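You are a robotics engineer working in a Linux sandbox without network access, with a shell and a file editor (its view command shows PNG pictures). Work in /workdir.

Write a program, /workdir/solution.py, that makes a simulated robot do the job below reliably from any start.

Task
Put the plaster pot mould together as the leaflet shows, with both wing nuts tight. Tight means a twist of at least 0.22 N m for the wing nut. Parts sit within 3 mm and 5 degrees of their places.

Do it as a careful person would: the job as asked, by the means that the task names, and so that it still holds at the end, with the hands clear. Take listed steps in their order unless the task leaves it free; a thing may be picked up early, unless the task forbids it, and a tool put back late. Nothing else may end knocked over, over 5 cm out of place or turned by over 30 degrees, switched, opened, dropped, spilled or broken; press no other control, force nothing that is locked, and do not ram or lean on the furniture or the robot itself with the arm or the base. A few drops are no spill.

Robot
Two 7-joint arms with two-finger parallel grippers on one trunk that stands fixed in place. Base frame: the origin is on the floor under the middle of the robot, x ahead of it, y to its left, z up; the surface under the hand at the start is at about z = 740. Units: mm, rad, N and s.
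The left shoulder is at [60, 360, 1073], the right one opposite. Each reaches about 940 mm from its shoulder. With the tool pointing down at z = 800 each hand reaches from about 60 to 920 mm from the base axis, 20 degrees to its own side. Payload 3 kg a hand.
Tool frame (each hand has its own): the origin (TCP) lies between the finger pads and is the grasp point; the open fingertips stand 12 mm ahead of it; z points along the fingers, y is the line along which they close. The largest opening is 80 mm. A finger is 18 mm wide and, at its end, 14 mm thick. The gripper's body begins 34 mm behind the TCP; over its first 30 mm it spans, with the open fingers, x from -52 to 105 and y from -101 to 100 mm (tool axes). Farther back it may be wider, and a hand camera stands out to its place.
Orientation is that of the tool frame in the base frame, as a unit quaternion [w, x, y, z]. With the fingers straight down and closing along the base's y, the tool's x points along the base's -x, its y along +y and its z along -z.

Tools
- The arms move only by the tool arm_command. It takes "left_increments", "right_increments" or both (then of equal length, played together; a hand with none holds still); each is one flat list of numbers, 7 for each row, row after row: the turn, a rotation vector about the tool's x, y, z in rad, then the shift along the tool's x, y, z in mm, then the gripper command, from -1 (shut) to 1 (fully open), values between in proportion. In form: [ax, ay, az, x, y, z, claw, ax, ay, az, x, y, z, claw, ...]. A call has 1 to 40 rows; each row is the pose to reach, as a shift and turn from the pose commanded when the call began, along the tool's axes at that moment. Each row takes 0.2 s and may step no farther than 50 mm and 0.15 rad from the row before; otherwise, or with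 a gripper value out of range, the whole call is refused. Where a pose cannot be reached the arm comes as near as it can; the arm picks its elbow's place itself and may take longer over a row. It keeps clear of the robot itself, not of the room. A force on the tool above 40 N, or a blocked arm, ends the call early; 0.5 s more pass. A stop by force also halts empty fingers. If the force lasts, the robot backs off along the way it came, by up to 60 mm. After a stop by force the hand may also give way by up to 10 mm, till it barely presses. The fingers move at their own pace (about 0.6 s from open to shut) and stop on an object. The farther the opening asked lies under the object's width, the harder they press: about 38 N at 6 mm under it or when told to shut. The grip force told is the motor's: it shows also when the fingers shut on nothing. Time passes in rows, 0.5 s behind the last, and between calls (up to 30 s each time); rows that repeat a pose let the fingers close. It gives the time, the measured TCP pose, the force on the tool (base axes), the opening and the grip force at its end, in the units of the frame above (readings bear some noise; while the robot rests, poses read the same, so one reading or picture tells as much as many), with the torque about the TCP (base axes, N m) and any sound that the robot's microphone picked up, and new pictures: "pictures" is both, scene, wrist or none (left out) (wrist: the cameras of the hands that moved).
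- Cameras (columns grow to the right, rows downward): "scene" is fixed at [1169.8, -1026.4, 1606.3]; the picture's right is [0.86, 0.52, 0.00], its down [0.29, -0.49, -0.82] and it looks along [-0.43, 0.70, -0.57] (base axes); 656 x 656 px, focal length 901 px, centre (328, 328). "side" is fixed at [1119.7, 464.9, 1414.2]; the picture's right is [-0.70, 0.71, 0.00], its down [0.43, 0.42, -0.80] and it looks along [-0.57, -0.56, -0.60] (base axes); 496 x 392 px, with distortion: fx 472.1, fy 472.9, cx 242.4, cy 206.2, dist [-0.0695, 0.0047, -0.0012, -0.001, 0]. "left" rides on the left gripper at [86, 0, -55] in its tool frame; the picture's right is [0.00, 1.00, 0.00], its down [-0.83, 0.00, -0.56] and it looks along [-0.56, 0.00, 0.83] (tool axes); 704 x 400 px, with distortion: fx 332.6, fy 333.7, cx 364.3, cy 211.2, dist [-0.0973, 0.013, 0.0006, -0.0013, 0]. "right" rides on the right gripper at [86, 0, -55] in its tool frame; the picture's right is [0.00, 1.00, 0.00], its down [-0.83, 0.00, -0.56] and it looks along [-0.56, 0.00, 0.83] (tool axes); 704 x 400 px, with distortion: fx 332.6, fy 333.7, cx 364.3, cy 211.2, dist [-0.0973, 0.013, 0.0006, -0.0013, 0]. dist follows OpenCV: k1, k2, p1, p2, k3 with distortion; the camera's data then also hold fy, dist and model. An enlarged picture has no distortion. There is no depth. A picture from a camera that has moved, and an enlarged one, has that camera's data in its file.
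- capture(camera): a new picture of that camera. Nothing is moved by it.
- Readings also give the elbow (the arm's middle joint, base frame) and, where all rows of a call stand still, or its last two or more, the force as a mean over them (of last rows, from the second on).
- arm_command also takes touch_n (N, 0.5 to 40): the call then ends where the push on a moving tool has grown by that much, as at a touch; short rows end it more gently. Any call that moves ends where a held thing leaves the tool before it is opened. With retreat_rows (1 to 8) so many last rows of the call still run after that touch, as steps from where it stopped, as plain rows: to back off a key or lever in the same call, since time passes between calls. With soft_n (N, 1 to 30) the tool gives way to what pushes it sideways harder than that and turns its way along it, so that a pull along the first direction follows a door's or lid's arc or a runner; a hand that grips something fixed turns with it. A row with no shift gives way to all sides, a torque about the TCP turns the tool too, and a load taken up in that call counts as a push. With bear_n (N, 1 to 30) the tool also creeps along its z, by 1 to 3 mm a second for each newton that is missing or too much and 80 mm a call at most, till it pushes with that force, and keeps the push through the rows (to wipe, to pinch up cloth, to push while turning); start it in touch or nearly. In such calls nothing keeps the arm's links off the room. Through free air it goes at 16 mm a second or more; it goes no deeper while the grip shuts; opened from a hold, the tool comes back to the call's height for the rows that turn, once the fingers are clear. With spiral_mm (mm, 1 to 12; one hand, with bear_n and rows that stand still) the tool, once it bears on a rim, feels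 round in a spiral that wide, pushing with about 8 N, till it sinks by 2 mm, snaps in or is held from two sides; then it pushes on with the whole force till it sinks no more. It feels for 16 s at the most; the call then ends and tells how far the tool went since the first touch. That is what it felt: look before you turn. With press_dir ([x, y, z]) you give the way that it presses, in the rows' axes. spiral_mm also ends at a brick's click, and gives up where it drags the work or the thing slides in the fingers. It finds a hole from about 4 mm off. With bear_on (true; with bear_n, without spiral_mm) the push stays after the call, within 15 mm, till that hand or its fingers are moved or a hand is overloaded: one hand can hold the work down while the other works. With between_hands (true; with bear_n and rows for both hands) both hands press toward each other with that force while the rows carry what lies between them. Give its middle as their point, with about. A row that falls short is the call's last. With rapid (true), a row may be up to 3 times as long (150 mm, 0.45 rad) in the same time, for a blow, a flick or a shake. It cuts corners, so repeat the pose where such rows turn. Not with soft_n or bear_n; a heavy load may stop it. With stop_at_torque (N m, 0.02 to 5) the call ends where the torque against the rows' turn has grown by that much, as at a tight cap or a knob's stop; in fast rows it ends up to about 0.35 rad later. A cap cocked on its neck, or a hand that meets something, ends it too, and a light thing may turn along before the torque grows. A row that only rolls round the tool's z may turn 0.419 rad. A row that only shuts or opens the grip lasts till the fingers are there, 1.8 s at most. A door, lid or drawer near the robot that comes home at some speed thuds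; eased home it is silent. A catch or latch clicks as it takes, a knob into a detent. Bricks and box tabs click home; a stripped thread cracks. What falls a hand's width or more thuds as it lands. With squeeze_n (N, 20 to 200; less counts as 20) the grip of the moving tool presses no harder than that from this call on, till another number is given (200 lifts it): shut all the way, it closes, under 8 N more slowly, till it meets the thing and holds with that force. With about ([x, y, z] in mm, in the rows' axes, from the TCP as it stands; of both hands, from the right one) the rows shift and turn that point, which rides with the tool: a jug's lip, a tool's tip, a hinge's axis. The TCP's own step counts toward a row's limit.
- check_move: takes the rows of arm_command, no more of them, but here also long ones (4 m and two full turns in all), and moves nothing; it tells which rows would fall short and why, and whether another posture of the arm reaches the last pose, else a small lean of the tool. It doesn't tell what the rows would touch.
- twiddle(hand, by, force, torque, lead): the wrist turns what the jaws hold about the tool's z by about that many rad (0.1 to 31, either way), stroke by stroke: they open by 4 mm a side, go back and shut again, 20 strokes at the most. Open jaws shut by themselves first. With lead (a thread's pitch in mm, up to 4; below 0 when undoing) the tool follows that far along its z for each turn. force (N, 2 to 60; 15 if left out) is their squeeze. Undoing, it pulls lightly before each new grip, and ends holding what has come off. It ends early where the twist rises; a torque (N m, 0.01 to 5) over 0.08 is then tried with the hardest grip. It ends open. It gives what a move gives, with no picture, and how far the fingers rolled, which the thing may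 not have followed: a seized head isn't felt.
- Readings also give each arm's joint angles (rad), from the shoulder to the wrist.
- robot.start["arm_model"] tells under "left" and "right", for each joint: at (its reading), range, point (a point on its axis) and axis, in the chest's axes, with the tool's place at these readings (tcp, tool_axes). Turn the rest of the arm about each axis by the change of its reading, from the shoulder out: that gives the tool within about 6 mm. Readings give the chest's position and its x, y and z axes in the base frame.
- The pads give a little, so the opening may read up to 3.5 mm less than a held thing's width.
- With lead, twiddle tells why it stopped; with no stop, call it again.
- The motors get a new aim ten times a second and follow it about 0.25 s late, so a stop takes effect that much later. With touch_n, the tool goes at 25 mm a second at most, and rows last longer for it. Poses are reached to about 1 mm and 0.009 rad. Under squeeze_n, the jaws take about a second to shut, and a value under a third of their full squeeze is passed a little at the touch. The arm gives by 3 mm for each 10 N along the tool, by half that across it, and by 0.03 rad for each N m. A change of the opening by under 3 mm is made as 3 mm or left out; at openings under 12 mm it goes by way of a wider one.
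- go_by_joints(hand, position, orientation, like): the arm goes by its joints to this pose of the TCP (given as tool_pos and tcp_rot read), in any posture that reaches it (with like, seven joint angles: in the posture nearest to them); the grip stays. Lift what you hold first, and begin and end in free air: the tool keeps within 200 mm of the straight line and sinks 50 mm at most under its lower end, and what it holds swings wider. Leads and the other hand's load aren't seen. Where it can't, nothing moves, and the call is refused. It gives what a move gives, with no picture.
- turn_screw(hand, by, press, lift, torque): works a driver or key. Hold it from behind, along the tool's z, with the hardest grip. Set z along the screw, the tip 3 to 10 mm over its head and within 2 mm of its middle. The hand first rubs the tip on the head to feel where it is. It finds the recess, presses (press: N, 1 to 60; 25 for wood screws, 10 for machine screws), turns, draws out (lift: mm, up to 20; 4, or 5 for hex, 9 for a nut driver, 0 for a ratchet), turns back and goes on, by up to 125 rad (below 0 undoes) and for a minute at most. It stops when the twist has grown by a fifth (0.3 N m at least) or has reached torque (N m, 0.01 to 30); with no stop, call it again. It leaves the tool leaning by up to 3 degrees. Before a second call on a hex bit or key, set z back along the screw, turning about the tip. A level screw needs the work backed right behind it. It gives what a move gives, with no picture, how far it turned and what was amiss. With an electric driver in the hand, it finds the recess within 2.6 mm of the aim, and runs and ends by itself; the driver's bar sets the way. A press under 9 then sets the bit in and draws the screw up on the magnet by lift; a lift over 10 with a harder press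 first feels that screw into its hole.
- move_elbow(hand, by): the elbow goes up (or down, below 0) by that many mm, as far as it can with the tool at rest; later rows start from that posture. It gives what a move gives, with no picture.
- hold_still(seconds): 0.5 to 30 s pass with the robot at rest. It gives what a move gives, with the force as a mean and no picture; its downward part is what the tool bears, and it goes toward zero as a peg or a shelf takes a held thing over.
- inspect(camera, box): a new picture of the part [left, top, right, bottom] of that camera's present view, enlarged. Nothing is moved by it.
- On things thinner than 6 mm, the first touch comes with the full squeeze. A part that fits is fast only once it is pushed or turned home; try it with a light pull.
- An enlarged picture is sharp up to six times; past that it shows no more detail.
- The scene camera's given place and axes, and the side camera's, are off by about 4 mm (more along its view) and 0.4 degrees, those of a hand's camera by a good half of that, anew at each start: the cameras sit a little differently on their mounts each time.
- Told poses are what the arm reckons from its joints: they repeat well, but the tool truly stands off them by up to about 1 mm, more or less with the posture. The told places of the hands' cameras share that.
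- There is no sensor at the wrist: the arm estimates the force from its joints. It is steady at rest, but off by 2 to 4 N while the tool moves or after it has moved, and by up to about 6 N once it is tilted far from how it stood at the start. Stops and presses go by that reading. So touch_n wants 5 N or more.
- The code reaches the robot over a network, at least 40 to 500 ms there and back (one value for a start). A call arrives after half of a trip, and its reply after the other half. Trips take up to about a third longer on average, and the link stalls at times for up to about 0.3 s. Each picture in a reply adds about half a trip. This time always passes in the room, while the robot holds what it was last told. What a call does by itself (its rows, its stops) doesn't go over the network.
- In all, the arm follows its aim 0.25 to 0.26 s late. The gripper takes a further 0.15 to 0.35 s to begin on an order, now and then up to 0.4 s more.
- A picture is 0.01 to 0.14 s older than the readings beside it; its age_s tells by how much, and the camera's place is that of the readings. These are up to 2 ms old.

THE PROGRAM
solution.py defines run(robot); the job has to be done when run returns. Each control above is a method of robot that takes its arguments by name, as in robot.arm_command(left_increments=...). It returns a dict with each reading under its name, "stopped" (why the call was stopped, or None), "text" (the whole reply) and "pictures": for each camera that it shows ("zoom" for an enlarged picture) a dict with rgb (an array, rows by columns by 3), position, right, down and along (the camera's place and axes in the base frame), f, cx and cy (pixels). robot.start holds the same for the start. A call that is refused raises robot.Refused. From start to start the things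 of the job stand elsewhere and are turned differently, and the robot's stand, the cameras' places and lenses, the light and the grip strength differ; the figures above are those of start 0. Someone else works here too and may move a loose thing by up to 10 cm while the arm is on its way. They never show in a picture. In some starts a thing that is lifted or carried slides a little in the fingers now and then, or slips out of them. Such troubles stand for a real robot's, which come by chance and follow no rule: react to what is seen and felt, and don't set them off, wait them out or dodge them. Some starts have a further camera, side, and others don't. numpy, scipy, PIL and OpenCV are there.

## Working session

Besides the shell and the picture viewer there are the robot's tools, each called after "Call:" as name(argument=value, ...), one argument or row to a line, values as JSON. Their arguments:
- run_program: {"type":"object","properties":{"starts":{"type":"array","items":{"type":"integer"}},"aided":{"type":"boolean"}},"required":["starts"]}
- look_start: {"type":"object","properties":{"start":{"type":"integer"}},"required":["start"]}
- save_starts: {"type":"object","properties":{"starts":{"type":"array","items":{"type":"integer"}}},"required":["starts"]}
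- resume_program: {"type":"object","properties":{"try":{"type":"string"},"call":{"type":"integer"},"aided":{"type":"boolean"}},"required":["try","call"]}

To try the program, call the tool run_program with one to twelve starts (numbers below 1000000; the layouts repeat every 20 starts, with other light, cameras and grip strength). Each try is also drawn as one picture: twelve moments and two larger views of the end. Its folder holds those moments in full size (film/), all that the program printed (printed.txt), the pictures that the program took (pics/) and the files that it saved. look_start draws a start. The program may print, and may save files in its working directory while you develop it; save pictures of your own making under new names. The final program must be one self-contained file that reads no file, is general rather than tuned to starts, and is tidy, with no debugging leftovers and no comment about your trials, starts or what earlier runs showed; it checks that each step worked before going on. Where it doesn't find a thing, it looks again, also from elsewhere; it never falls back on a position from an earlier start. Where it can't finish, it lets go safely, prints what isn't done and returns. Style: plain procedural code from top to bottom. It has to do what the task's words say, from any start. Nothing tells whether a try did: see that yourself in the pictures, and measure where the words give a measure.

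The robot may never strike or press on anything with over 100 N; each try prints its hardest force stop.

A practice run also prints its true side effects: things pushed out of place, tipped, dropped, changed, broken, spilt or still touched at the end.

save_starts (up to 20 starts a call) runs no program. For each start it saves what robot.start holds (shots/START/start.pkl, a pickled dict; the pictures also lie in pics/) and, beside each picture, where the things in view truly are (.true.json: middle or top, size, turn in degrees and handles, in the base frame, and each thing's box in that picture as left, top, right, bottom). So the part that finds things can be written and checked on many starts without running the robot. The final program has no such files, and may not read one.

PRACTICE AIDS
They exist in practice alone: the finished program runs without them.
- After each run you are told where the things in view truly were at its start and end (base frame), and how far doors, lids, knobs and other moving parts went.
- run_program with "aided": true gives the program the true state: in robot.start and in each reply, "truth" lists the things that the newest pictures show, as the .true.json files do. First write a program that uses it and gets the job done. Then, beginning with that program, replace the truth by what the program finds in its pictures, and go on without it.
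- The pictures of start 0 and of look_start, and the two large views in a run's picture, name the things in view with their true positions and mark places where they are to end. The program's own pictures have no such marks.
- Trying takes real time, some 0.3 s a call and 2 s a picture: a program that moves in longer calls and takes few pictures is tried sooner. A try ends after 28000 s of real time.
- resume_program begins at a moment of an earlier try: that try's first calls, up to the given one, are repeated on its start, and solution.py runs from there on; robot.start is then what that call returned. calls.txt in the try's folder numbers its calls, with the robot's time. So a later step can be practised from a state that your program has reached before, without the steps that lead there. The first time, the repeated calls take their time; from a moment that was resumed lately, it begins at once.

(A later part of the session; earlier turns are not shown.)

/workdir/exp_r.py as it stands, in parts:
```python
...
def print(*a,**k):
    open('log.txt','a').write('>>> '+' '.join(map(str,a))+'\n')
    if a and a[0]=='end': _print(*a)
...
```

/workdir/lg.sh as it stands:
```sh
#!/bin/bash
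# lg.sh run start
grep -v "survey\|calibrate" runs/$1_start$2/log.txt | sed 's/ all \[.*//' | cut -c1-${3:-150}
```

```bash
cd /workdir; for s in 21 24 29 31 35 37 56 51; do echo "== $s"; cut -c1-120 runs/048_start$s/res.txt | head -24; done
```

```text
== 21
0 A off -0.32 -0.01 4.21 gap 16.8 in 15.4 d 0.08 -0.10 -0.09 z 859 pins [(785.0, 0), (785.0, 0)] 
1 B off 0.83 -0.36 3.44 gap 17.0 in 14.9 d -0.13 0.01 -0.02 z 859 pins [(785.0, 0), (785.0, 0)] 
2 C off 0.26 -0.73 6.00 gap 17.0 in 14.7 d 0.12 0.42 -0.13 z 859 pins [(785.0, 0), (785.0, 0)] 
3 D off -0.72 0.10 3.73 gap 17.0 in 14.8 d -0.01 0.04 -0.08 z 859 pins [(785.0, 0), (785.0, 0)] 
4 E off -1.21 -0.05 4.69 gap 17.0 in 14.6 d 0.21 0.24 -0.03 z 859 pins [(785.0, 0), (785.0, 0)] 
5 F off 0.72 -1.63 3.01 gap 17.0 in 14.7 d 0.18 0.24 -0.03 z 0 pins [(785.0, 0), (788.0, 91)] thud
6 A off 0.55 -0.39 4.31 gap 16.5 in 16.4 d 0.15 0.15 0.07 z 859 pins [(785.0, 0), (788.0, 91)] thud
7 B off -1.05 0.14 3.79 gap 17.1 in 14.1 d -0.02 0.05 -0.01 z 859 pins [(785.0, 0), (788.0, 91)] thud
8 C off 0.02 0.45 6.51 gap 17.0 in 14.6 d -0.13 -0.07 0.04 z 859 pins [(785.0, 0), (788.0, 91)] thud
9 D off -0.08 -0.43 3.67 gap 17.0 in 14.6 d 0.00 -0.05 -0.00 z 859 pins [(785.0, 0), (788.0, 91)] thud
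10 E off 0.47 0.58 5.28 gap 17.1 in 14.4 d -0.02 -0.00 0.03 z 859 pins [(785.0, 0), (788.0, 91)] thud
11 F off 0.07 -0.01 3.37 gap 17.0 in 14.9 d 0.04 -0.10 0.01 z 859 pins [(785.0, 0), (788.0, 91)] thud
12 A off -0.50 0.47 4.46 gap 17.0 in 15.2 d 0.14 -0.03 -0.07 z 859 pins [(785.0, 0), (788.0, 91)] thud
13 B off -0.29 0.42 3.32 gap 17.0 in 14.9 d -0.23 -0.24 -0.22 z 0 pins [(785.0, 0), (788.0, 91)] thud
14 C off 0.35 0.06 6.19 gap 17.0 in 14.7 d -0.07 0.08 0.06 z 859 pins [(785.0, 0), (788.0, 91)] thud
15 D off 0.26 -0.20 3.54 gap 17.0 in 15.3 d -0.02 -0.01 -0.06 z 859 pins [(785.0, 0), (788.0, 91)] thud
16 E off 0.99 -1.20 4.96 gap 16.8 in 15.1 d 0.36 0.01 0.02 z 859 pins [(785.0, 0), (788.0, 91)] thud
17 F off -0.29 0.35 3.05 gap 17.0 in 14.5 d 0.04 0.03 -0.05 z 859 pins [(785.0, 0), (788.0, 91)] thud
18 A off 0.37 0.50 4.46 gap 17.0 in 14.3 d -0.10 -0.00 -0.02 z 859 pins [(785.0, 0), (788.0, 91)] thud
19 B off 0.60 -0.88 3.51 gap 17.0 in 14.9 d 0.03 -0.05 -0.10 z 859 pins [(785.0, 0), (788.0, 91)] thud
20 C off -0.22 -0.73 6.38 gap 17.0 in 14.5 d 0.09 -0.12 0.01 z 859 pins [(785.0, 0), (788.0, 91)] thud
21 D off -0.58 1.14 3.33 gap 17.0 in 14.7 d 0.63 0.40 -0.15 z 0 pins [(785.0, 0), (788.0, 91)] thud
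== 24
0 A off -0.99 0.28 4.14 gap 17.3 in 14.9 d 0.01 -0.16 0.05 z 859 pins [(785.0, 0), (785.0, 0)] 
1 B off -0.33 -0.67 3.61 gap 17.3 in 14.9 d -0.06 1.04 0.03 z 859 pins [(791.0, 16), (746.0, 91)] 
2 C off 0.01 -0.75 5.61 gap 17.3 in 14.9 d -0.75 0.45 -0.02 z 859 pins [(788.0, 92), (746.0, 91)] 
3 D off -0.51 -0.87 3.39 gap 17.3 in 14.6 d 0.01 -0.06 -0.01 z 859 pins [(788.0, 92), (746.0, 91)] 
4 E off -0.34 -0.00 4.75 gap 17.1 in 15.2 d 0.02 -0.01 0.08 z 859 pins [(788.0, 92), (746.0, 91)] 
5 F off 0.39 -0.46 3.33 gap 17.1 in 15.0 d 0.03 0.04 -0.09 z 859 pins [(788.0, 92), (746.0, 91)] 
6 A off 0.06 -0.40 4.57 gap 17.3 in 14.3 d -0.03 -0.04 0.05 z 859 pins [(788.0, 92), (746.0, 91)] 
7 B off 0.27 -0.28 3.75 gap 17.3 in 14.7 d 0.02 -0.12 -0.12 z 859 pins [(788.0, 92), (746.0, 91)] 
8 C off 0.13 -0.29 5.76 gap 17.3 in 14.6 d 0.01 -0.04 -0.04 z 859 pins [(788.0, 92), (746.0, 91)] 
9 D off 0.50 -1.28 3.82 gap 17.3 in 14.8 d -0.03 0.33 0.02 z 859 pins [(788.0, 92), (746.0, 91)] 
10 E off 0.19 -0.92 5.24 gap 17.3 in 14.5 d -0.07 -0.07 0.01 z 859 pins [(788.0, 92), (746.0, 91)] 
11 F off -0.53 -0.87 2.99 gap 17.1 in 15.1 d -0.45 0.48 0.03 z 859 pins [(788.0, 92), (746.0, 91)] 
12 A off 0.80 -0.76 4.24 gap 17.3 in 14.8 d -0.01 0.13 -0.12 z 859 pins [(788.0, 92), (746.0, 91)] 
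13 B off 0.58 0.28 3.60 gap 17.3 in 14.7 d 0.08 0.02 -0.07 z 859 pins [(788.0, 92), (746.0, 91)] 
14 C off -0.74 2.02 6.23 gap 17.3 in 14.8 d 0.13 -0.31 -0.03 z 859 pins [(788.0, 92), (746.0, 91)] 
15 D off 0.45 -0.24 3.54 gap 16.9 in 15.4 d 0.14 0.01 -0.08 z 859 pins [(788.0, 92), (746.0, 91)] 
16 E off -1.23 0.22 4.95 gap 17.3 in 14.8 d 0.03 0.01 -0.12 z 859 pins [(788.0, 92), (746.0, 91)] 
17 F off -0.08 -0.35 2.66 gap 17.3 in 14.9 d 0.04 0.05 -0.04 z 859 pins [(788.0, 92), (746.0, 91)] 
18 A off -0.74 -0.65 3.89 gap 17.1 in 15.2 d 0.04 0.01 0.04 z 859 pins [(788.0, 92), (746.0, 91)] 
19 B off -0.64 0.55 3.38 gap 17.3 in 14.9 d -0.02 -0.18 0.07 z 859 pins [(788.0, 92), (746.0, 91)] 
20 C off 1.12 0.85 5.56 gap 17.1 in 15.2 d -0.66 0.29 -0.16 z 859 pins [(788.0, 91), (746.0, 91)] 
21 D off -0.29 0.45 3.72 gap 17.1 in 15.0 d 0.15 -0.23 -0.05 z 0 pins [(788.0, 91), (746.0, 91)] 
22 E off -0.78 0.74 4.89 gap 16.9 in 15.4 d -0.06 -0.08 0.03 z 859 pins [(788.0, 91), (746.0, 91)] 
23 F off -0.31 -0.60 2.87 gap 17.3 in 14.6 d -0.03 0.13 0.01 z 859 pins [(788.0, 91), (746.0, 91)] 
== 29
0 A off -0.15 -0.32 4.30 gap 17.0 in 15.0 d 0.04 0.07 -0.08 z 859 pins [(785.0, 0), (785.0, 0)] 
1 B off 0.10 -0.13 3.62 gap 17.3 in 13.9 d 1.06 0.80 -0.08 z 0 pins [(785.0, 0), (787.0, 84)] 
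2 C off -0.08 -0.43 5.87 gap 16.8 in 15.6 d 0.21 0.18 -0.31 z 859 pins [(785.0, 0), (787.0, 84)] 
3 D off -0.13 0.22 3.82 gap 17.2 in 14.7 d 0.16 -0.01 -0.04 z 859 pins [(785.0, 0), (787.0, 84)] 
4 E off 0.23 0.10 4.64 gap 17.2 in 14.8 d 0.18 0.18 -0.01 z 859 pins [(785.0, 0), (788.0, 91)] 
5 F off -0.23 0.18 2.79 gap 17.2 in 15.0 d 1.76 -0.90 0.11 z 859 pins [(791.0, 10), (791.0, 104)] 
6 A off 0.37 0.08 4.37 gap 17.2 in 14.6 d 0.12 0.02 -0.09 z 859 pins [(788.0, 92), (788.0, 91)] 
7 B off 1.00 0.44 3.25 gap 17.2 in 14.6 d 0.07 -0.14 -0.10 z 859 pins [(788.0, 92), (788.0, 91)] 
8 C off 0.28 0.73 6.47 gap 17.2 in 14.4 d 0.07 0.42 -0.08 z 859 pins [(788.0, 92), (788.0, 91)] 
9 D off -1.58 0.46 3.59 gap 17.2 in 14.5 d 0.34 -0.20 -0.16 z 859 pins [(788.0, 91), (788.0, 91)] 
10 E off 0.36 -0.30 4.99 gap 17.2 in 15.0 d 0.03 0.06 0.03 z 859 pins [(788.0, 91), (788.0, 91)] 
11 F off -0.52 0.11 3.16 gap 17.2 in 14.8 d 0.14 -0.07 -0.04 z 859 pins [(788.0, 91), (788.0, 91)] 
12 A off 0.31 -0.62 4.37 gap 17.0 in 15.1 d 0.81 -0.38 -0.16 z 859 pins [(788.0, 91), (788.0, 91)] 
13 B off -0.52 -0.76 3.50 gap 17.0 in 15.1 d 0.02 -0.07 0.00 z 859 pins [(788.0, 91), (788.0, 91)] 
14 C off -1.17 0.08 6.70 gap 17.0 in 15.3 d -0.03 0.19 -0.01 z 859 pins [(788.0, 91), (788.0, 91)] 
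15 D off 0.16 -0.32 3.51 gap 17.2 in 14.6 d 0.12 0.09 -0.12 z 859 pins [(788.0, 91), (788.0, 91)] 
16 E off 0.54 1.11 4.73 gap 17.2 in 14.8 d 0.16 -0.31 0.16 z 859 pins [(788.0, 91), (788.0, 91)] 
17 F off 0.14 1.47 2.76 gap 17.2 in 14.8 d 0.03 0.13 -0.04 z 859 pins [(788.0, 91), (788.0, 91)] 
18 A off -0.19 0.58 4.11 gap 17.2 in 14.9 d -0.10 -0.02 0.10 z 859 pins [(788.0, 91), (788.0, 91)] 
19 B off -1.27 1.16 3.42 gap 17.0 in 15.0 d 0.11 -0.03 0.06 z 859 pins [(788.0, 91), (788.0, 91)] 
20 C off 0.19 -0.83 6.50 gap 17.2 in 14.9 d 0.17 0.09 -0.12 z 859 pins [(788.0, 91), (788.0, 91)] 
21 D off -0.44 0.59 3.74 gap 17.3 in 13.9 d -0.04 0.07 0.01 z 859 pins [(788.0, 91), (788.0, 91)] 
22 E off 0.05 -0.53 5.24 gap 17.2 in 14.4 d 0.10 0.02 -0.05 z 859 pins [(788.0, 91), (788.0, 91)] 
23 F off 1.53 0.18 3.13 gap 17.2 in 14.5 d 0.25 -0.30 0.13 z 0 pins [(788.0, 92), (788.0, 91)] 
== 31
0 A off 0.06 0.24 4.35 gap 16.9 in 15.4 d -0.16 -0.07 -0.11 z 859 pins [(785.0, 0), (785.0, 0)] 
1 B off 1.05 -1.29 3.88 gap 17.2 in 14.4 d 0.04 -0.07 -0.12 z 859 pins [(785.0, 0), (785.0, 0)] 
2 C off 0.21 0.57 6.57 gap 17.2 in 14.2 d -0.01 0.19 -0.21 z 859 pins [(785.0, 0), (785.0, 0)] 
3 D off 0.00 -0.46 3.58 gap 17.2 in 14.9 d -0.01 0.03 0.00 z 859 pins [(792.0, 18), (788.0, 91)] 
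4 E off 0.64 -0.16 4.79 gap 17.2 in 14.3 d 0.14 0.02 -0.08 z 859 pins [(785.0, 0), (788.0, 91)] 
5 F off 0.83 -0.11 3.18 gap 16.9 in 15.4 d 0.02 0.10 -0.03 z 859 pins [(785.0, 0), (788.0, 91)] 
6 A off 0.53 -0.77 4.40 gap 17.2 in 14.2 d -0.06 -0.27 -0.11 z 859 pins [(785.0, 0), (788.0, 91)] 
7 B off 0.50 0.79 3.12 gap 17.2 in 14.6 d -0.00 -0.10 0.03 z 859 pins [(785.0, 0), (788.0, 91)] 
8 C off 0.24 -1.30 5.91 gap 17.2 in 14.9 d -0.53 0.94 -0.08 z 859 pins [(788.0, 91), (788.0, 91)] 
9 D off 0.07 -0.31 3.64 gap 17.2 in 14.8 d 0.02 0.01 0.03 z 859 pins [(788.0, 91), (788.0, 91)] 
10 E off -0.90 -0.28 5.02 gap 17.2 in 14.8 d 0.01 0.18 0.04 z 859 pins [(788.0, 91), (788.0, 91)] 
11 F off -1.08 0.09 3.05 gap 17.2 in 15.0 d 0.04 -0.06 0.11 z 859 pins [(788.0, 91), (788.0, 91)] 
12 A off 0.64 -0.03 4.63 gap 17.4 in 14.2 d -0.07 0.01 -0.01 z 859 pins [(788.0, 91), (788.0, 91)] 
13 B off 0.48 -0.95 3.29 gap 17.2 in 14.9 d -0.03 0.05 -0.06 z 859 pins [(788.0, 91), (788.0, 91)] 
14 C off -0.20 0.28 6.24 gap 16.9 in 15.6 d -0.19 -0.07 -0.04 z 859 pins [(788.0, 91), (788.0, 91)] 
15 D off 0.26 -0.01 3.80 gap 17.2 in 14.6 d 0.08 -0.04 0.00 z 859 pins [(788.0, 91), (788.0, 91)] 
16 E off 0.21 0.45 4.73 gap 16.9 in 15.3 d -0.01 0.03 -0.09 z 859 pins [(788.0, 91), (788.0, 91)] 
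17 F off -0.58 0.01 2.63 gap 17.2 in 14.9 d 0.13 0.02 0.10 z 859 pins [(788.0, 91), (788.0, 91)] 
18 A off -0.74 -0.45 4.30 gap 17.2 in 14.7 d -0.12 0.12 -0.02 z 859 pins [(788.0, 91), (788.0, 91)] 
19 B off -0.80 -0.46 3.27 gap 17.2 in 14.9 d 0.96 1.02 -0.07 z 859 pins [(788.0, 91), (788.0, 91)] 
20 C off 0.08 -1.06 5.92 gap 16.9 in 15.2 d -0.09 -0.12 -0.02 z 859 pins [(788.0, 91), (788.0, 91)] 
21 D off -0.02 1.13 3.30 gap 17.2 in 15.0 d -0.05 -0.00 -0.01 z 859 pins [(788.0, 91), (788.0, 91)] 
22 E off -0.14 -0.28 5.00 gap 17.2 in 15.0 d 0.08 0.02 0.13 z 859 pins [(788.0, 91), (788.0, 91)] 
23 F off -1.08 0.44 3.83 gap 16.9 in 15.2 d -0.08 -0.05 -0.10 z 859 pins [(788.0, 91), (788.0, 91)] 
== 35
0 A off 0.81 0.26 4.11 gap 17.5 in 14.5 d 0.24 -0.10 0.06 z 859 pins [(785.0, 0), (785.0, 0)] 
1 B off 0.74 1.03 3.37 gap 17.1 in 15.3 d -0.12 0.14 -0.01 z 859 pins [(785.0, 0), (785.0, 0)] 
2 C off -0.59 0.59 5.68 gap 17.1 in 14.5 d 0.06 -0.02 -0.06 z 859 pins [(746.0, 91), (788.0, 92)] 
3 D off 0.48 1.20 3.87 gap 17.5 in 14.3 d 0.08 -0.46 0.04 z 859 pins [(746.0, 91), (788.0, 91)] 
4 E off -0.78 -0.45 5.30 gap 17.1 in 14.9 d 0.13 0.34 0.02 z 859 pins [(746.0, 91), (788.0, 91)] 
5 F off -0.12 -0.48 3.64 gap 16.7 in 16.1 d -0.46 0.18 -2.10 z 859 pins [(746.0, 91), (788.0, 91)] 
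6 A off 0.17 -0.20 3.98 gap 16.7 in 16.2 d -0.33 0.19 -1.79 z 859 pins [(746.0, 91), (788.0, 91)] 
7 B off 0.39 0.18 3.12 gap 16.7 in 16.8 d -0.08 -0.36 -0.07 z 859 pins [(746.0, 91), (788.0, 91)] 
8 C off 0.98 0.30 6.44 gap 17.1 in 14.8 d -0.19 0.16 0.07 z 0 pins [(746.0, 91), (788.0, 91)] 
9 D off 0.22 -0.22 3.64 gap 17.1 in 15.1 d 0.07 -0.05 0.05 z 859 pins [(746.0, 91), (788.0, 91)] 
10 E off -0.60 0.23 5.16 gap 17.1 in 14.9 d 0.13 -0.13 0.02 z 859 pins [(746.0, 91), (788.0, 91)] 
11 F off -1.05 -0.68 3.40 gap 16.7 in 16.8 d -1.03 -0.75 -1.77 z 859 pins [(746.0, 91), (788.0, 91)] 
12 A off 0.13 -1.90 4.76 gap 16.7 in 15.9 d -1.80 -0.44 -1.79 z 859 pins [(746.0, 91), (788.0, 91)] 
13 B off -0.30 0.26 5.08 gap 16.0 in 18.8 d -1.69 -1.41 -1.70 z 859 pins [(746.0, 91), (788.0, 91)] 
14 C off 0.76 -1.28 6.28 gap 17.1 in 15.6 d -0.90 -1.60 -0.88 z 0 pins [(746.0, 91), (788.0, 91)] 
15 D off 0.04 0.99 3.01 gap 15.6 in 20.2 d 0.02 -0.07 -0.20 z 0 pins [(746.0, 91), (788.0, 91)] 
16 E off 0.89 -0.35 4.95 gap 16.7 in 16.5 d 0.01 -0.08 -0.04 z 859 pins [(746.0, 91), (788.0, 91)] 
17 F off 1.19 0.28 3.55 gap 17.1 in 14.8 d -0.11 0.09 -0.23 z 859 pins [(746.0, 91), (788.0, 91)] 
18 A off -0.85 -1.24 4.80 gap 17.5 in 14.5 d -0.05 -0.12 0.07 z 859 pins [(746.0, 91), (788.0, 91)] 
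19 B off -0.13 -0.34 3.50 gap 17.5 in 14.0 d 0.03 -0.12 0.01 z 859 pins [(746.0, 91), (788.0, 91)] 
20 C off 0.72 -0.03 5.71 gap 17.5 in 14.4 d 0.02 0.12 -0.05 z 859 pins [(746.0, 91), (788.0, 91)] 
21 D off 0.11 0.05 3.50 gap 17.1 in 15.3 d -0.06 0.04 0.10 z 859 pins [(746.0, 91), (788.0, 91)] 
22 E off 0.10 0.38 5.26 gap 17.1 in 14.6 d 0.06 0.10 -0.01 z 859 pins [(746.0, 91), (788.0, 91)] 
23 F off -0.28 -0.07 3.43 gap 17.5 in 14.3 d 0.13 0.23 0.03 z 859 pins [(746.0, 91), (788.0, 91)] 
== 37
0 A off -0.35 -0.64 4.49 gap 16.2 in 17.7 d 0.14 0.14 0.07 z 859 pins [(785.0, 0), (785.0, 0)] 
1 B off -0.17 0.00 3.69 gap 17.1 in 14.4 d 0.14 -0.00 -0.09 z 859 pins [(785.0, 0), (785.0, 0)] 
2 C off -0.04 -0.49 5.62 gap 17.2 in 13.8 d 0.01 0.03 0.02 z 859 pins [(785.0, 0), (785.0, 0)] 
3 D off -0.02 0.01 3.38 gap 16.9 in 14.9 d 0.21 -0.10 -0.16 z 859 pins [(785.0, 0), (785.0, 0)] 
4 E off -0.11 0.55 5.04 gap 17.1 in 14.4 d 0.22 0.09 -0.12 z 859 pins [(785.0, 0), (766.0, 91)] 
5 F off -0.61 -0.21 3.52 gap 17.1 in 14.3 d 0.01 -0.01 0.01 z 859 pins [(785.0, 0), (766.0, 91)] 
6 A off -0.83 -0.24 4.59 gap 17.1 in 14.4 d 0.03 -0.08 -0.03 z 859 pins [(785.0, 0), (766.0, 91)] 
7 B off -0.15 1.04 3.51 gap 17.1 in 14.7 d -0.02 -0.18 -0.03 z 859 pins [(785.0, 0), (766.0, 91)] 
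8 C off -0.25 -0.94 6.18 gap 17.1 in 14.6 d -0.06 -0.01 -0.08 z 859 pins [(785.0, 0), (766.0, 91)] 
9 D off 0.14 1.29 3.29 gap 17.1 in 14.4 d -0.34 0.05 0.04 z 0 pins [(785.0, 5), (766.0, 91)] thud
10 E off 1.29 0.45 5.41 gap 17.1 in 14.8 d 0.25 0.24 0.13 z 0 pins [(785.0, 0), (766.0, 91)] thud
11 F off 0.16 -0.56 3.38 gap 16.8 in 15.6 d 0.12 0.21 -0.02 z 859 pins [(785.0, 0), (766.0, 91)] thud
12 A off -1.44 0.69 3.81 gap 16.9 in 15.1 d -0.20 -1.20 -0.00 z 0 pins [(788.0, 93), (766.0, 91)] thud
== 56
0 A off -1.02 0.15 4.14 gap 16.3 in 17.4 d -0.58 2.05 0.27 z 0 pins [(786.0, 1), (789.0, 5)] 
1 B off 0.22 0.04 3.00 gap 16.8 in 15.6 d -0.07 -0.24 -0.05 z 859 pins [(788.0, 92), (788.0, 91)] 
2 C off 1.15 0.39 6.55 gap 17.0 in 15.0 d -0.33 -0.10 -0.00 z 859 pins [(788.0, 92), (788.0, 91)] 
3 D off 0.57 1.35 3.55 gap 17.0 in 14.6 d -0.02 -0.40 0.01 z 859 pins [(788.0, 92), (788.0, 91)] 
4 E off -0.86 -1.13 4.81 gap 17.0 in 15.0 d -0.44 0.77 -0.50 z 0 pins [(788.0, 92), (788.0, 91)] 
5 F off -0.81 0.17 2.74 gap 16.8 in 15.8 d -0.01 -0.01 0.06 z 859 pins [(788.0, 92), (788.0, 91)] 
6 A off -0.47 0.68 4.20 gap 17.0 in 15.0 d -0.20 -0.09 -0.18 z 859 pins [(788.0, 92), (788.0, 91)] 
7 B off 1.30 0.22 3.06 gap 17.0 in 14.7 d -0.13 -0.31 0.24 z 859 pins [(788.0, 92), (788.0, 91)] 
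8 C off -0.44 1.31 5.49 gap 17.0 in 14.7 d -0.05 -0.05 -0.09 z 859 pins [(788.0, 92), (788.0, 91)] 
9 D off -0.57 0.55 3.33 gap 17.0 in 15.2 d -0.06 -0.01 -0.05 z 859 pins [(788.0, 92), (788.0, 91)] 
10 E off 1.30 0.02 5.02 gap 17.0 in 15.1 d -0.13 -0.08 -0.06 z 859 pins [(788.0, 92), (788.0, 91)] 
11 F off -0.51 -0.89 2.72 gap 17.0 in 14.6 d 0.10 -0.21 0.21 z 859 pins [(788.0, 92), (788.0, 91)] 
12 A off 1.46 -0.14 3.93 gap 17.0 in 14.6 d 0.11 1.38 0.42 z 0 pins [(788.0, 92), (788.0, 91)] 
== 51
0 A off -0.68 1.29 4.05 gap 16.9 in 15.6 d 0.19 -0.17 0.13 z 859 pins [(785.0, 0), (785.0, 0)] 
1 B off 0.86 0.78 3.58 gap 17.1 in 14.6 d 0.02 -0.22 0.03 z 859 pins [(785.0, 0), (785.0, 0)] 
2 C off 0.45 0.19 6.61 gap 17.1 in 14.9 d 0.11 -0.12 -0.05 z 859 pins [(788.0, 92), (788.0, 91)] 
3 D off -0.01 1.39 3.67 gap 17.2 in 14.5 d 0.15 0.30 -0.06 z 859 pins [(788.0, 92), (788.0, 91)] 
4 E off -0.40 0.12 4.45 gap 16.9 in 14.9 d -0.38 -0.36 -0.07 z 0 pins [(788.0, 92), (788.0, 91)] thud
5 F off 0.14 -0.01 2.84 gap 16.9 in 15.3 d -0.18 -0.21 -0.09 z 0 pins [(788.0, 92), (788.0, 91)] thud
6 A off -0.99 -0.19 4.40 gap 16.9 in 15.7 d -0.09 -0.31 0.02 z 859 pins [(788.0, 92), (788.0, 91)] thud
7 B off 0.56 -0.29 3.98 gap 17.1 in 15.0 d -0.00 -0.06 -0.05 z 859 pins [(788.0, 92), (788.0, 91)] thud
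8 C off 1.09 0.70 6.00 gap 17.1 in 14.8 d 0.05 -0.15 0.02 z 859 pins [(788.0, 92), (788.0, 91)] thud
9 D off -0.06 0.43 3.17 gap 17.1 in 14.8 d 0.12 -0.12 0.04 z 859 pins [(788.0, 92), (788.0, 91)] thud
10 E off 0.60 0.74 4.87 gap 17.1 in 14.9 d 0.35 -0.18 -0.09 z 859 pins [(788.0, 91), (788.0, 91)] thud
11 F off -0.47 -0.82 2.27 gap 17.2 in 14.7 d 0.97 -0.31 0.08 z 859 pins [(788.0, 91), (788.0, 91)] thud
12 A off 0.48 -0.45 4.33 gap 17.1 in 14.8 d 0.21 -0.07 -0.26 z 859 pins [(788.0, 91), (788.0, 91)] thud
13 B off -0.45 0.36 3.31 gap 17.4 in 13.9 d -0.05 -0.03 0.04 z 859 pins [(788.0, 91), (788.0, 91)] thud
14 C off -0.24 -1.11 6.22 gap 17.1 in 15.0 d 0.03 -0.10 -0.07 z 859 pins [(788.0, 91), (788.0, 91)] thud
15 D off -0.37 0.45 3.55 gap 17.1 in 14.6 d 0.04 0.03 0.04 z 859 pins [(788.0, 92), (788.0, 91)] thud
16 E off 0.37 0.27 4.95 gap 17.2 in 14.3 d 0.06 -0.12 -0.03 z 859 pins [(788.0, 92), (788.0, 91)] thud
17 F off -0.25 1.01 3.08 gap 17.1 in 14.9 d -0.06 -0.04 -0.04 z 0 pins [(788.0, 92), (788.0, 91)] thud
18 A off 0.09 -0.11 4.15 gap 16.9 in 15.7 d -0.10 -0.08 0.06 z 859 pins [(788.0, 92), (788.0, 91)] thud
19 B off 0.10 0.21 3.78 gap 17.2 in 14.4 d -0.08 0.02 -0.03 z 859 pins [(788.0, 91), (788.0, 91)] thud
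20 C off -0.03 0.37 5.51 gap 17.1 in 14.9 d -0.08 -0.01 0.07 z 859 pins [(788.0, 91), (788.0, 91)] thud
21 D off -0.74 -0.73 3.47 gap 16.9 in 15.4 d 0.08 0.10 0.02 z 859 pins [(788.0, 91), (788.0, 91)] thud
22 E off -0.20 0.13 5.35 gap 16.9 in 15.3 d 0.03 -0.03 0.00 z 859 pins [(788.0, 91), (788.0, 91)] thud
23 F off -0.52 -1.65 2.80 gap 17.1 in 14.7 d -0.06 0.09 0.30 z 859 pins [(788.0, 91), (788.0, 91)] thud
```

```bash
cd /workdir && cat > tmp/res48.py <<'EOF'
import glob,re,sys,numpy as np
rows=[]
for f in sorted(glob.glob(f'/workdir/runs/{sys.argv[1]}_start*/res.txt')):
    for l in open(f):
        w=l.split(); rows.append((f[-15:-8],w[1],*map(float,w[3:6]),float(w[7]),float(w[9]),*map(float,w[11:14]),int(w[15])))
for v in sorted({r[1] for r in rows}):
    R=np.array([r[2:] for r in rows if r[1]==v]); off=np.hypot(R[:,0],R[:,1]); d=np.hypot(R[:,5],R[:,6]); fell=~((R[:,8]>855)&(R[:,8]<862))
    s=v+' n %d'%len(R)
    for lo,hi in ((0,.6),(.6,1.1),(1.1,3)):
        m=(off>=lo)&(off<hi); s+=' | off %.1f-%.1f n %d fell %d jolt>.35 %d >.7 %d'%(lo,hi,m.sum(),fell[m].sum(),(d[m]>.35).sum(),(d[m]>.7).sum())
    print(s)
print([r for r in rows if 0<r[-1]<850])
EOF
python3 tmp/res48.py 048; for s in 21 24 29 31 35 37 56 51; do echo == $s; grep ">>>" runs/048_start$s/log.txt | sort | uniq -c; done
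```

```text
A n 46 | off 0.0-0.6 n 14 fell 1 jolt>.35 1 >.7 0 | off 0.6-1.1 n 21 fell 1 jolt>.35 3 >.7 3 | off 1.1-3.0 n 11 fell 2 jolt>.35 5 >.7 4
B n 44 | off 0.0-0.6 n 16 fell 3 jolt>.35 4 >.7 2 | off 0.6-1.1 n 18 fell 0 jolt>.35 2 >.7 2 | off 1.1-3.0 n 10 fell 1 jolt>.35 1 >.7 0
C n 42 | off 0.0-0.6 n 14 fell 0 jolt>.35 0 >.7 0 | off 0.6-1.1 n 15 fell 2 jolt>.35 4 >.7 1 | off 1.1-3.0 n 13 fell 2 jolt>.35 5 >.7 3
D n 41 | off 0.0-0.6 n 18 fell 1 jolt>.35 0 >.7 0 | off 0.6-1.1 n 11 fell 3 jolt>.35 1 >.7 1 | off 1.1-3.0 n 12 fell 3 jolt>.35 7 >.7 1
E n 39 | off 0.0-0.6 n 16 fell 1 jolt>.35 1 >.7 0 | off 0.6-1.1 n 13 fell 1 jolt>.35 3 >.7 1 | off 1.1-3.0 n 10 fell 2 jolt>.35 3 >.7 2
F n 39 | off 0.0-0.6 n 15 fell 1 jolt>.35 2 >.7 1 | off 0.6-1.1 n 13 fell 2 jolt>.35 3 >.7 1 | off 1.1-3.0 n 11 fell 3 jolt>.35 4 >.7 2
[]
== 21
      3 >>> Trying again: fell.
      1 >>> Trying again: the fingers missed the nut.
      1 >>> Trying again: the nut slipped out of the fingers.
      1 >>> end it went wrong too often 21
== 24
      4 >>> Trying again: fell.
      1 >>> end it went wrong too often 37
== 29
      3 >>> Trying again: fell.
      2 >>> Trying again: the fingers missed the nut.
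      1 >>> end it went wrong too often 32
== 31
      4 >>> Trying again: fell.
      1 >>> end the nut is nowhere to be seen 69
== 35
      5 >>> Trying again: fell.
      1 >>> Trying again: the pin slipped out of the fingers.
      1 >>> end it went wrong too often 31
== 37
      3 >>> Trying again: fell.
      2 >>> Trying again: there is no way to get at the nut.
      1 >>> end it went wrong too often 12
== 56
      3 >>> Trying again: fell.
      2 >>> Trying again: the nut slipped out of the fingers.
      1 >>> end it went wrong too often 12
== 51
      4 >>> Trying again: fell.
      1 >>> end it went wrong too often 29
```

```bash
cd /workdir && ls runs | head -80 | tr '\n' ' '; echo; cut -c1-230 runs/042_start35/printed.txt | sed 's/  */ /g' | head -64
```

```text
002_start2 003_start0 004_start5 005_start19 006_start0 006_start1 006_start2 006_start3 006_start4 006_start5 006_start6 006_start7 006_start8 006_start9 007_start5 008_start5 009_start5 010_start5 011_start5 012_start5 013_start5 014_start5 015_start5 016_start0 016_start7 017_start1 017_start10 017_start2 017_start3 017_start4 017_start5 017_start6 017_start8 017_start9 018_start11 018_start12 018_start13 018_start14 018_start15 018_start16 018_start17 018_start18 018_start19 019_start1 019_start4 019_start9 020_start9 021_start9 022_start9 023_start4 023_start9 024_start0 024_start1 024_start10 024_start13 024_start2 024_start5 024_start7 024_start8 025_start12 025_start14 025_start3 025_start4 025_start6 026_start0 026_start1 026_start10 026_start12 026_start13 026_start2 026_start3 026_start6 026_start7 026_start8 027_start8 028_start8 029_start8 030_start8 031_start0 031_start12 
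dz 4.5 tool [0.16 0.05 4.76] F [0.8 0.9 0. ] Tz -0.07 gap 17.5 inhand [ 0.11 0.01 14.29] yaw 0.1 lean 0.1 q 0.64 z 852.31 [([665.0, -27.0, 794.0], 0)] {}
dz 3.5 tool [0.16 0.05 3.76] F [ 0.7 -0.4 -0.1] Tz -0.03 gap 17.5 inhand [ 0.18 0. 14.27] yaw 0.1 lean 0.1 q 0.62 z 851.33 [([665.0, -27.0, 794.0], 0)] {}
dz 3.0 tool [0.16 0.05 3.66] F [0.6 0.7 0.3] Tz -0.03 gap 17.5 inhand [ 0.26 -0. 14.21] yaw 0.3 lean 0.3 q 0.61 z 851.29 [([665.0, -27.0, 794.0], 0)] {}
dz 2.5 tool [0.06 0.15 2.66] F [ 1.1 1. -0.5] Tz -0.09 gap 17.5 inhand [ 0.07 0.02 14.32] yaw 0.1 lean 0.3 q 0.64 z 850.18 [([665.0, -27.0, 794.0], 0)] {}
dz 2.0 tool [0.06 0.25 1.46] F [0.5 0.8 0. ] Tz -0.03 gap 17.5 inhand [-0.02 0. 14.59] yaw 0.0 lean 0.8 q 0.64 z 848.72 [([665.0, -27.0, 794.0], 0)] {}
dz 1.5 tool [0.06 0.25 1.46] F [ 0.5 0.7 -0.1] Tz -0.03 gap 17.5 inhand [-0.07 -0. 14.6 ] yaw -0.0 lean 0.8 q 0.64 z 848.71 [([665.0, -27.0, 794.0], 0)] {}
dz 1.0 tool [ 0.06 -0.05 -0.04] F [ 0.3 0.9 -2.3] Tz -0.09 gap 17.1 inhand [-0.02 0. 14.76] yaw -0.0 lean 0.6 q 0.64 z 847.04 [([665.0, -27.0, 794.0], 0)] {}
dz 0.5 tool [-0.14 0.05 0.76] F [ 1.1 0.7 -1.1] Tz -0.13 gap 17.1 inhand [ 0.04 -0.01 14.73] yaw -0.1 lean 0.3 q 0.63 z 847.87 [([665.0, -27.0, 794.0], 0)] {}
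dz 0.0 tool [-0.14 0.05 0.66] F [-0.1 2.7 -0.1] Tz -0.1 gap 17.1 inhand [ 0.05 -0.02 14.72] yaw -0.1 lean 0.4 q 0.63 z 847.78 [([665.0, -27.0, 794.0], 0)] {}
dz -0.5 tool [-0.24 0.05 -0.04] F [-0.1 0.9 -0.1] Tz -0.2 gap 17.1 inhand [ 0.18 -0.02 14.64] yaw 0.0 lean 0.3 q 0.64 z 847.16 [([665.0, -27.0, 794.0], 0)] {}
dz -1.5 tool [-0.14 0.05 -0.04] F [-0.5 0.6 2. ] Tz -0.22 gap 17.1 inhand [ 0.29 0.01 14.62] yaw 0.2 lean 0.9 q 0.64 z 847.18 [([665.0, -27.0, 794.0], 0)] {}
dz 0.0 tool [-0.14 0.05 -0.04] F [-0.4 0.8 2. ] Tz -0.21 gap 17.1 inhand [ 0.36 -0.01 14.58] yaw -0.0 lean 0.8 q 0.64 z 847.22 [([665.0, -27.0, 794.0], 0)] {}
dz 1.0 tool [-0.24 0.05 -0.04] F [0.2 1.4 0.3] Tz -0.24 gap 17.1 inhand [ 0.35 -0.02 14.6 ] yaw -0.0 lean 0.6 q 0.66 z 847.19 [([665.0, -27.0, 794.0], 0)] {}
dz 2.0 tool [-0.14 0.25 1.96] F [ 0.8 1.5 -0.4] Tz -0.18 gap 17.1 inhand [ 0.06 -0.01 14.71] yaw -0.1 lean 0.6 q 0.65 z 849.09 [([665.0, -27.0, 794.0], 0)] {}
dz 3.0 tool [-0.24 -0.35 2.96] F [ 0.7 -0.1 0.4] Tz -0.08 gap 17.1 inhand [-0.02 0.04 14.76] yaw 0.2 lean 0.7 q 0.65 z 850.05 [([665.0, -27.0, 794.0], 0)] {}
dz 4.0 tool [ 0.06 -0.55 3.96] F [-0.5 0.3 -1.3] Tz -0.14 gap 17.1 inhand [ 0.26 0.03 14.67] yaw 0.2 lean 0.6 q 0.63 z 851.13 [([665.0, -27.0, 794.0], 0)] {}
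dz 6.0 tool [ 0.06 -0.55 5.86] F [ 0.4 0.7 -0.5] Tz -0.18 gap 17.1 inhand [ 0.28 0.04 14.67] yaw 0.3 lean 0.8 q 0.62 z 853.03 [([665.0, -27.0, 794.0], 0)] {}
undo tool [ 0.06 -0.25 2.06] F [-0.6 -0.4 0.1] Tz -0.15 gap 17.1 inhand [ 0.45 -0.01 14.52] yaw 1.0 lean 0.9 q 0.63 z 849.38 [([665.0, -27.0, 794.0], 0)] {}
undo tool [-0.04 0.35 1.66] F [0.6 0.8 0.2] Tz -0.12 gap 17.1 inhand [ 0.36 -0.07 14.58] yaw 0.3 lean 2.0 q 0.67 z 848.92 [([665.0, -27.0, 794.0], 0)] {}
undo tool [0.06 0.35 1.26] F [0.3 0. 0.8] Tz -0.03 gap 17.1 inhand [ 0.24 -0.07 14.67] yaw 0.2 lean 2.8 q 0.63 z 848.44 [([665.0, -27.0, 794.0], 0)] {}
lift 2.0 tool [0.26 0.05 3.76] F [2. 0.2 0.3] Tz -0.02 gap 17.1 inhand [ 0.24 -0.06 14.68] yaw 0.1 lean 2.8 q 0.61 z 850.93 [([665.0, -27.0, 794.0], 0)] {}
lift 4.0 tool [0.16 0.35 7.36] F [ 2.1 0.4 -1.7] Tz -0.2 gap 17.1 inhand [ 0.28 -0.07 14.66] yaw 0.2 lean 2.8 q 0.64 z 854.54 [([665.0, -27.0, 794.0], 0)] {}
lift 8.0 tool [ 0.86 -0.05 15.36] F [ 0.8 1.1 -1.9] Tz -0.15 gap 17.1 inhand [ 0.36 -0.07 14.61] yaw 0.2 lean 2.8 q 0.64 z 862.60 [([665.0, -27.0, 794.0], 0)] {}
dz 4.5 tool [ 1.33 -1.23 5.04] F [1.1 1. 0. ] Tz -0.12 gap 17.1 inhand [ 0.33 -0.02 14.69] yaw 0.1 lean 0.5 q 0.67 z 852.61 [([665.0, -27.0, 794.0], 0)] {}
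dz 3.5 tool [ 1.23 -1.43 3.34] F [ 0.2 0.8 -0.2] Tz -0.17 gap 17.1 inhand [ 0.23 -0.01 14.75] yaw 0.1 lean 0.4 q 0.62 z 850.86 [([665.0, -27.0, 794.0], 0)] {}
dz 3.0 tool [ 1.23 -1.33 2.84] F [ 0. -0.5 -1.8] Tz -0.17 gap 17.1 inhand [ 0.3 -0.01 14.69] yaw 0.2 lean 0.3 q 0.64 z 850.41 [([665.0, -27.0, 794.0], 0)] {}
dz 2.5 tool [ 1.23 -1.03 2.54] F [-0.9 0. -1.5] Tz -0.16 gap 17.1 inhand [ 0.27 -0.01 14.74] yaw 0.1 lean 0.5 q 0.63 z 850.07 [([665.0, -27.0, 794.0], 0)] {}
dz 2.0 tool [ 1.93 -1.43 1.54] F [ 0.2 -0.8 0.1] Tz -0.16 gap 17.1 inhand [ 0.25 0.01 14.73] yaw 0.1 lean 0.5 q 0.62 z 849.08 [([665.0, -27.0, 794.0], 0)] {}
dz 1.5 tool [ 1.93 -1.43 1.54] F [ 0.2 -0.8 0.1] Tz -0.15 gap 17.1 inhand [ 0.27 0.01 14.74] yaw 0.1 lean 0.5 q 0.63 z 849.07 [([665.0, -27.0, 794.0], 0)] {}
dz 1.0 tool [-0.07 -1.63 0.04] F [-3.9 -0.6 -0.7] Tz -0.19 gap 17.1 inhand [-2.64 0.07 15.62] yaw 0.3 lean 1.1 q 0.65 z 846.81 [([663.0, -29.0, 794.0], 0)] {}
dz 0.5 tool [ 2.03 -1.43 0.54] F [-2.3 -0.4 -0.7] Tz -0.23 gap 17.1 inhand [-2.55 0.04 15.68] yaw 0.5 lean 0.5 q 0.60 z 847.23 [([665.0, -29.0, 794.0], 0)] {}
dz 0.0 tool [ 2.03 -1.43 0.54] F [-2.3 -0.4 -0.8] Tz -0.24 gap 17.1 inhand [-2.62 0.01 15.72] yaw 0.4 lean 0.6 q 0.59 z 847.19 [([665.0, -29.0, 794.0], 0)] {}
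dz -0.5 tool [ 1.93 -1.43 0.44] F [ 0. -0.1 -0.2] Tz -0.2 gap 17.1 inhand [-2.58 0.03 15.7 ] yaw 0.5 lean 0.6 q 0.61 z 847.12 [([665.0, -29.0, 794.0], 0)] {}
dz -1.5 tool [ 2.03 -1.43 0.34] F [-1.1 -1. 4.6] Tz -0.11 gap 17.1 inhand [-2.71 0.03 15.77] yaw 0.6 lean 0.9 q 0.61 z 846.97 [([665.0, -29.0, 794.0], 0)] {}
dz 0.0 tool [ 1.93 -1.33 0.44] F [-2.3 -1.2 4.9] Tz -0.13 gap 17.1 inhand [-2.43 0.03 15.68] yaw 0.6 lean 0.2 q 0.60 z 847.12 [([665.0, -29.0, 794.0], 0)] {}
dz 1.0 tool [ 1.93 -1.33 0.44] F [-1.2 -0.6 3.3] Tz -0.14 gap 17.1 inhand [-2.36 -0. 15.66] yaw 0.5 lean 0.3 q 0.59 z 847.13 [([665.0, -29.0, 794.0], 0)] {}
dz 2.0 tool [ 1.93 -1.33 0.44] F [ 2.2 -0.7 0.7] Tz -0.11 gap 17.1 inhand [-2.1 0.02 15.55] yaw 0.3 lean 1.0 q 0.58 z 847.23 [([665.0, -29.0, 794.0], 0)] {}
dz 3.0 tool [ 1.03 -1.23 2.94] F [ 0.8 -0.2 -1. ] Tz -0.19 gap 16.7 inhand [-2.77 -0.06 15.99] yaw 0.7 lean 0.4 q 0.63 z 849.34 [([663.0, -29.0, 794.0], 0)] {}
dz 4.0 tool [ 0.83 -1.33 3.34] F [ 0. 0.3 -0.2] Tz -0.07 gap 16.7 inhand [-2.68 0.02 15.92] yaw 0.9 lean 0.5 q 0.63 z 849.81 [([663.0, -29.0, 794.0], 0)] {}
dz 6.0 tool [ 1.53 -1.73 6.04] F [ 0.6 0.1 -0.3] Tz -0.14 gap 16.7 inhand [-2.74 -0.02 15.95] yaw 1.0 lean 0.4 q 0.64 z 852.48 [([663.0, -29.0, 794.0], 0)] {}
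undo tool [ 1.23 -1.73 1.34] F [ 0.9 2.1 -2.6] Tz -0.28 gap 16.7 inhand [-3.39 0.06 16.53] yaw 3.5 lean 0.3 q 0.67 z 847.21 [([662.0, -29.0, 794.0], 0)] {}
undo tool [ 0.83 -1.23 3.54] F [-1.9 1.4 1.8] Tz -0.39 gap 15.2 inhand [-3.18 0.13 18.72] yaw 335.6 lean 0.2 q 0.68 z 847.15 [([662.0, -30.0, 794.0], 0)] {}
undo tool [ 2.13 -3.03 3.24] F [ 2.3 -2.2 2.7] Tz -0.46 gap 16.3 inhand [-0.58 0.16 18.64] yaw 315.5 lean 0.9 q 0.46 z 846.86 [([662.0, -6.0, 794.0], 0)] {}
lift 2.0 tool [ 0.73 -2.13 3.24] F [-0.1 -0.7 -1. ] Tz -0.38 gap 16.3 inhand [-0.33 0.17 18.5 ] yaw 288.8 lean 0.2 q 0.57 z 847.02 [([660.0, -4.0, 794.0], 0)] {}
lift 4.0 tool [ 0.93 -1.43 8.34] F [ 0.9 1.3 -0.7] Tz -0.15 gap 15.2 inhand [-0.59 0.17 19.41] yaw 263.2 lean 0.8 q 0.56 z 851.20 [([660.0, -3.0, 794.0], 0)] {}
lift 8.0 tool [ 0.83 -1.43 16.14] F [ 0.8 1.8 -0.1] Tz -0.18 gap 15.2 inhand [-0.75 0.16 19.52] yaw 263.3 lean 0.9 q 0.59 z 858.89 [([660.0, -3.0, 794.0], 0)] {}
```

```bash
cd /workdir
./lg.sh 047 57 150 | sed -n '368,416p'; ./lg.sh 047 48 150 | tail -32
```

```text
350 t1166 down side [452.98 22.56 738.94] yaw -150.3 lean 0.2 p [460.4 10. 777.2] F [ 1.4 -2.4 2.6] Tz -0.01 gap 28.9 short 1.92
351 t1169 checkpoint put_aside calls 587
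352 t1176 close side [453.17 22.1 738.69] yaw -150.3 lean 0.1 shown 0.84
353 t1176 checkpoint advance calls 591
354 t1185 close pin [665.58 96.75 779.54] yaw 137.2 lean 2.4 shown 0.18
355 t1185 close pin [667.55 111.52 776.27] yaw 76.4 lean 16.0 shown 0.41
356 t1197 candidate pin [704.49 -39.97 748.55] yaw 13.8 lean 4.8 merit 0.76
357 t1206 close pin [729.38 -42.46 757.39] yaw 9.9 lean 97.8 shown 0.2
358 t1206 close pin [728.94 -41.78 754.67] yaw 129.3 lean 84.7 shown 0.21
359 t1206 candidate pin [729.23 -41.91 755.78] yaw 4.7 lean 94.5 merit 0.75
360 t1220 close pin [707.01 -22.33 746.97] yaw -67.9 lean 12.1 shown 0.04
361 t1220 close pin [704.78 -50.2 758.91] yaw -110.6 lean 13.2 shown 0.22
362 t1220 candidate pin [739.26 -43.78 753.54] yaw 20.0 lean 88.0 merit 0.71
363 t1220 candidate pin [738.45 -46.51 765.74] yaw -23.2 lean 89.0 merit 0.67
364 t1220 candidate pin [747.55 304.8 754.51] yaw 41.8 lean 89.7 merit 0.6
365 t1235 close pin [770.77 335.05 753.7 ] yaw -111.2 lean 88.9 shown 0.11
366 t1235 close pin [775.84 338.52 763.6 ] yaw -178.3 lean 92.3 shown 0.3
367 t1235 candidate pin [755.12 -33.12 748.41] yaw -124.6 lean 4.0 merit 0.59
368 t1235 candidate pin [767.35 5.59 739.97] yaw -152.4 lean 3.6 merit 0.56
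369 t1235 candidate pin [700.36 -26.9 748.19] yaw -83.1 lean 1.4 merit 0.46
370 t1277 candidate pin [ 555.42 -398.68 751.76] yaw 83.0 lean 3.4 merit 0.77
371 t1286 close pin [ 561.43 -396.54 757.72] yaw 152.6 lean 3.9 shown 0.11
372 t1286 close pin [ 565.99 -420.43 777.36] yaw 80.0 lean 52.8 shown 0.22
373 t1286 candidate pin [ 726.7 -176.87 759.01] yaw 8.2 lean 95.4 merit 0.64
374 t1300 close pin [ 715.15 -172.76 750.68] yaw 28.7 lean 2.6 shown 0.07
375 t1300 close pin [ 724.26 -180.57 763.96] yaw -95.1 lean 104.8 shown 0.16
376 t1300 candidate pin [746.62 -41.31 755.11] yaw 23.7 lean 89.5 merit 0.6
377 t1315 close pin [740.36 -52.95 760.66] yaw -24.0 lean 81.7 shown 0.18
378 t1315 close pin [740.85 -53.14 763.29] yaw -92.6 lean 107.9 shown 0.17
379 t1315 candidate pin [ 741.22 -172.24 765.62] yaw -21.4 lean 87.9 merit 0.59
380 t1315 candidate pin [742.25 -46.32 765.03] yaw 0.5 lean 88.7 merit 0.59
381 t1315 candidate pin [ 746.38 -177.59 753.85] yaw 3.6 lean 88.1 merit 0.57
382 t1315 candidate pin [ 712.62 -288.22 739.78] yaw 124.8 lean 3.9 merit 0.56
383 t1315 candidate pin [ 745.97 -150.74 755.31] yaw -156.0 lean 90.3 merit 0.52
384 t1362 candidate pin [ 691.48 -292.11 758.36] yaw 161.8 lean 92.2 merit 0.71
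385 t1373 close pin [ 718.35 -306.56 769.53] yaw -139.8 lean 6.5 shown 0.07
386 t1373 close pin [ 722.45 -290.45 754.66] yaw -108.6 lean 72.7 shown 0.15
387 t1373 candidate pin [ 740.32 -161. 767.79] yaw -10.3 lean 84.1 merit 0.64
388 t1388 close pin [ 740.24 -168.76 760.57] yaw 1.7 lean 81.5 shown 0.19
389 t1388 close pin [ 740.31 -167.54 751.62] yaw 91.2 lean 90.4 shown 0.35
390 t1388 candidate pin [ 746.31 -156.13 755.18] yaw 19.4 lean 89.7 merit 0.61
391 t1388 candidate pin [742.46 -49.19 763.85] yaw 31.2 lean 89.1 merit 0.58
392 t1401 close pin [740.17 -53. 761. ] yaw -49.7 lean 85.8 shown 0.21
393 t1401 close pin [740.61 -52.96 761.91] yaw -93.9 lean 106.3 shown 0.17
394 t1401 candidate pin [746.02 -41.55 758.19] yaw -172.5 lean 95.3 merit 0.57
395 t1401 candidate pin [ 746.84 -178.26 754.8 ] yaw 141.4 lean 90.6 merit 0.57
396 t1401 candidate pin [ 550.2 -381.95 757.99] yaw -94.9 lean 89.7 merit 0.56
397 t1401 candidate pin [700.92 -48.27 749.73] yaw -110.7 lean 1.1 merit 0.52
>>> Stopped, because the pin is nowhere to be seen.
474 t1724 candidate pin [ 632.35 -174.99 748.15] yaw -55.4 lean 2.5 merit 0.63
475 t1724 candidate pin [ 816.16 -141.99 754.42] yaw -1.4 lean 90.3 merit 0.54
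476 t1724 candidate pin [ 839.08 -140.6 748.79] yaw -138.5 lean 0.5 merit 0.54
477 t1724 candidate pin [ 788.01 -132.12 748.63] yaw -83.0 lean 0.4 merit 0.4
478 t1773 candidate pin [ 819.54 -268.94 769.66] yaw -169.6 lean 90.3 merit 0.59
479 t1784 close pin [ 853.92 -285.27 754.52] yaw -177.4 lean 81.6 shown 0.23
480 t1784 close pin [ 853.91 -285.27 754.52] yaw -94.1 lean 81.4 shown 0.23
481 t1784 candidate pin [ 835.82 -284.59 750.12] yaw 110.8 lean 1.3 merit 0.55
482 t1784 candidate pin [ 753.75 -400.81 752.68] yaw 97.0 lean 4.4 merit 0.54
483 t1784 candidate pin [ 805.54 -391.17 757.12] yaw 51.9 lean 91.2 merit 0.54
484 t1784 candidate pin [ 829.93 -171.33 765.25] yaw -119.4 lean 90.2 merit 0.53
485 t1784 candidate pin [ 828.24 -155.31 768.54] yaw -22.0 lean 89.3 merit 0.52
486 t1784 candidate pin [ 784.91 -153.99 749.32] yaw -55.5 lean 0.4 merit 0.5
487 t1784 candidate pin [ 790.86 -165.81 747.51] yaw -152.6 lean 1.2 merit 0.43
488 t1833 candidate pin [ 703.13 -422.43 752.94] yaw -138.5 lean 3.4 merit 0.77
489 t1844 elbow p [ 698.6 -417.3 855.8] F [ 0.6 -1. -0.5] Tz 0.13 gap 80.0 drop 27.97 q [-0.75 0.7 0.75 1.89 -0.93 0.79 -1.56]
490 t1846 raised p [ 698.5 -417. 855.6] F [ 0.6 -1. -0.5] Tz 0.03 gap 80.0 q [-0.38 0.56 0.33 1.93 -0.58 0.64 -1.75] s None
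491 t1846 close pin [ 700.63 -439.63 763.98] yaw 83.7 lean 0.6 shown 0.12
492 t1846 close pin [ 707.69 -433.62 777.27] yaw -98.2 lean 34.0 shown 0.22
493 t1846 candidate pin [ 727.86 -397.06 764.75] yaw -84.0 lean 87.8 merit 0.73
494 t1860 close pin [ 740.59 -442.17 782.01] yaw -73.6 lean 94.3 shown 0.11
495 t1860 close pin [ 751.11 -406.64 757.71] yaw 57.6 lean 100.1 shown 0.25
496 t1860 candidate pin [ 815.28 -394.73 753. ] yaw -152.3 lean 0.9 merit 0.67
497 t1875 close pin [ 824.41 -406.78 770.08] yaw -157.7 lean 86.4 shown 0.26
498 t1875 close pin [ 819.02 -401.25 752.85] yaw -83.7 lean 39.3 shown 0.23
499 t1875 candidate pin [ 827.97 -155.64 766.19] yaw -126.2 lean 90.3 merit 0.65
500 t1875 candidate pin [ 790.72 -147.73 748.78] yaw 41.7 lean 2.1 merit 0.58
501 t1875 candidate pin [ 809.93 -389.87 739.89] yaw 124.6 lean 2.0 merit 0.57
502 t1875 candidate pin [ 677.9 -434.86 740.35] yaw 124.7 lean 2.2 merit 0.52
503 t1875 candidate pin [ 820.99 -259.56 766.21] yaw -176.4 lean 92.4 merit 0.51
>>> Stopped, because the pin is nowhere to be seen.
>>> Not done: putting on a pin, putting on a side, putting on a side, putting on a plate, putting on a nut, putting on a nut, tightening the wing nuts
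```

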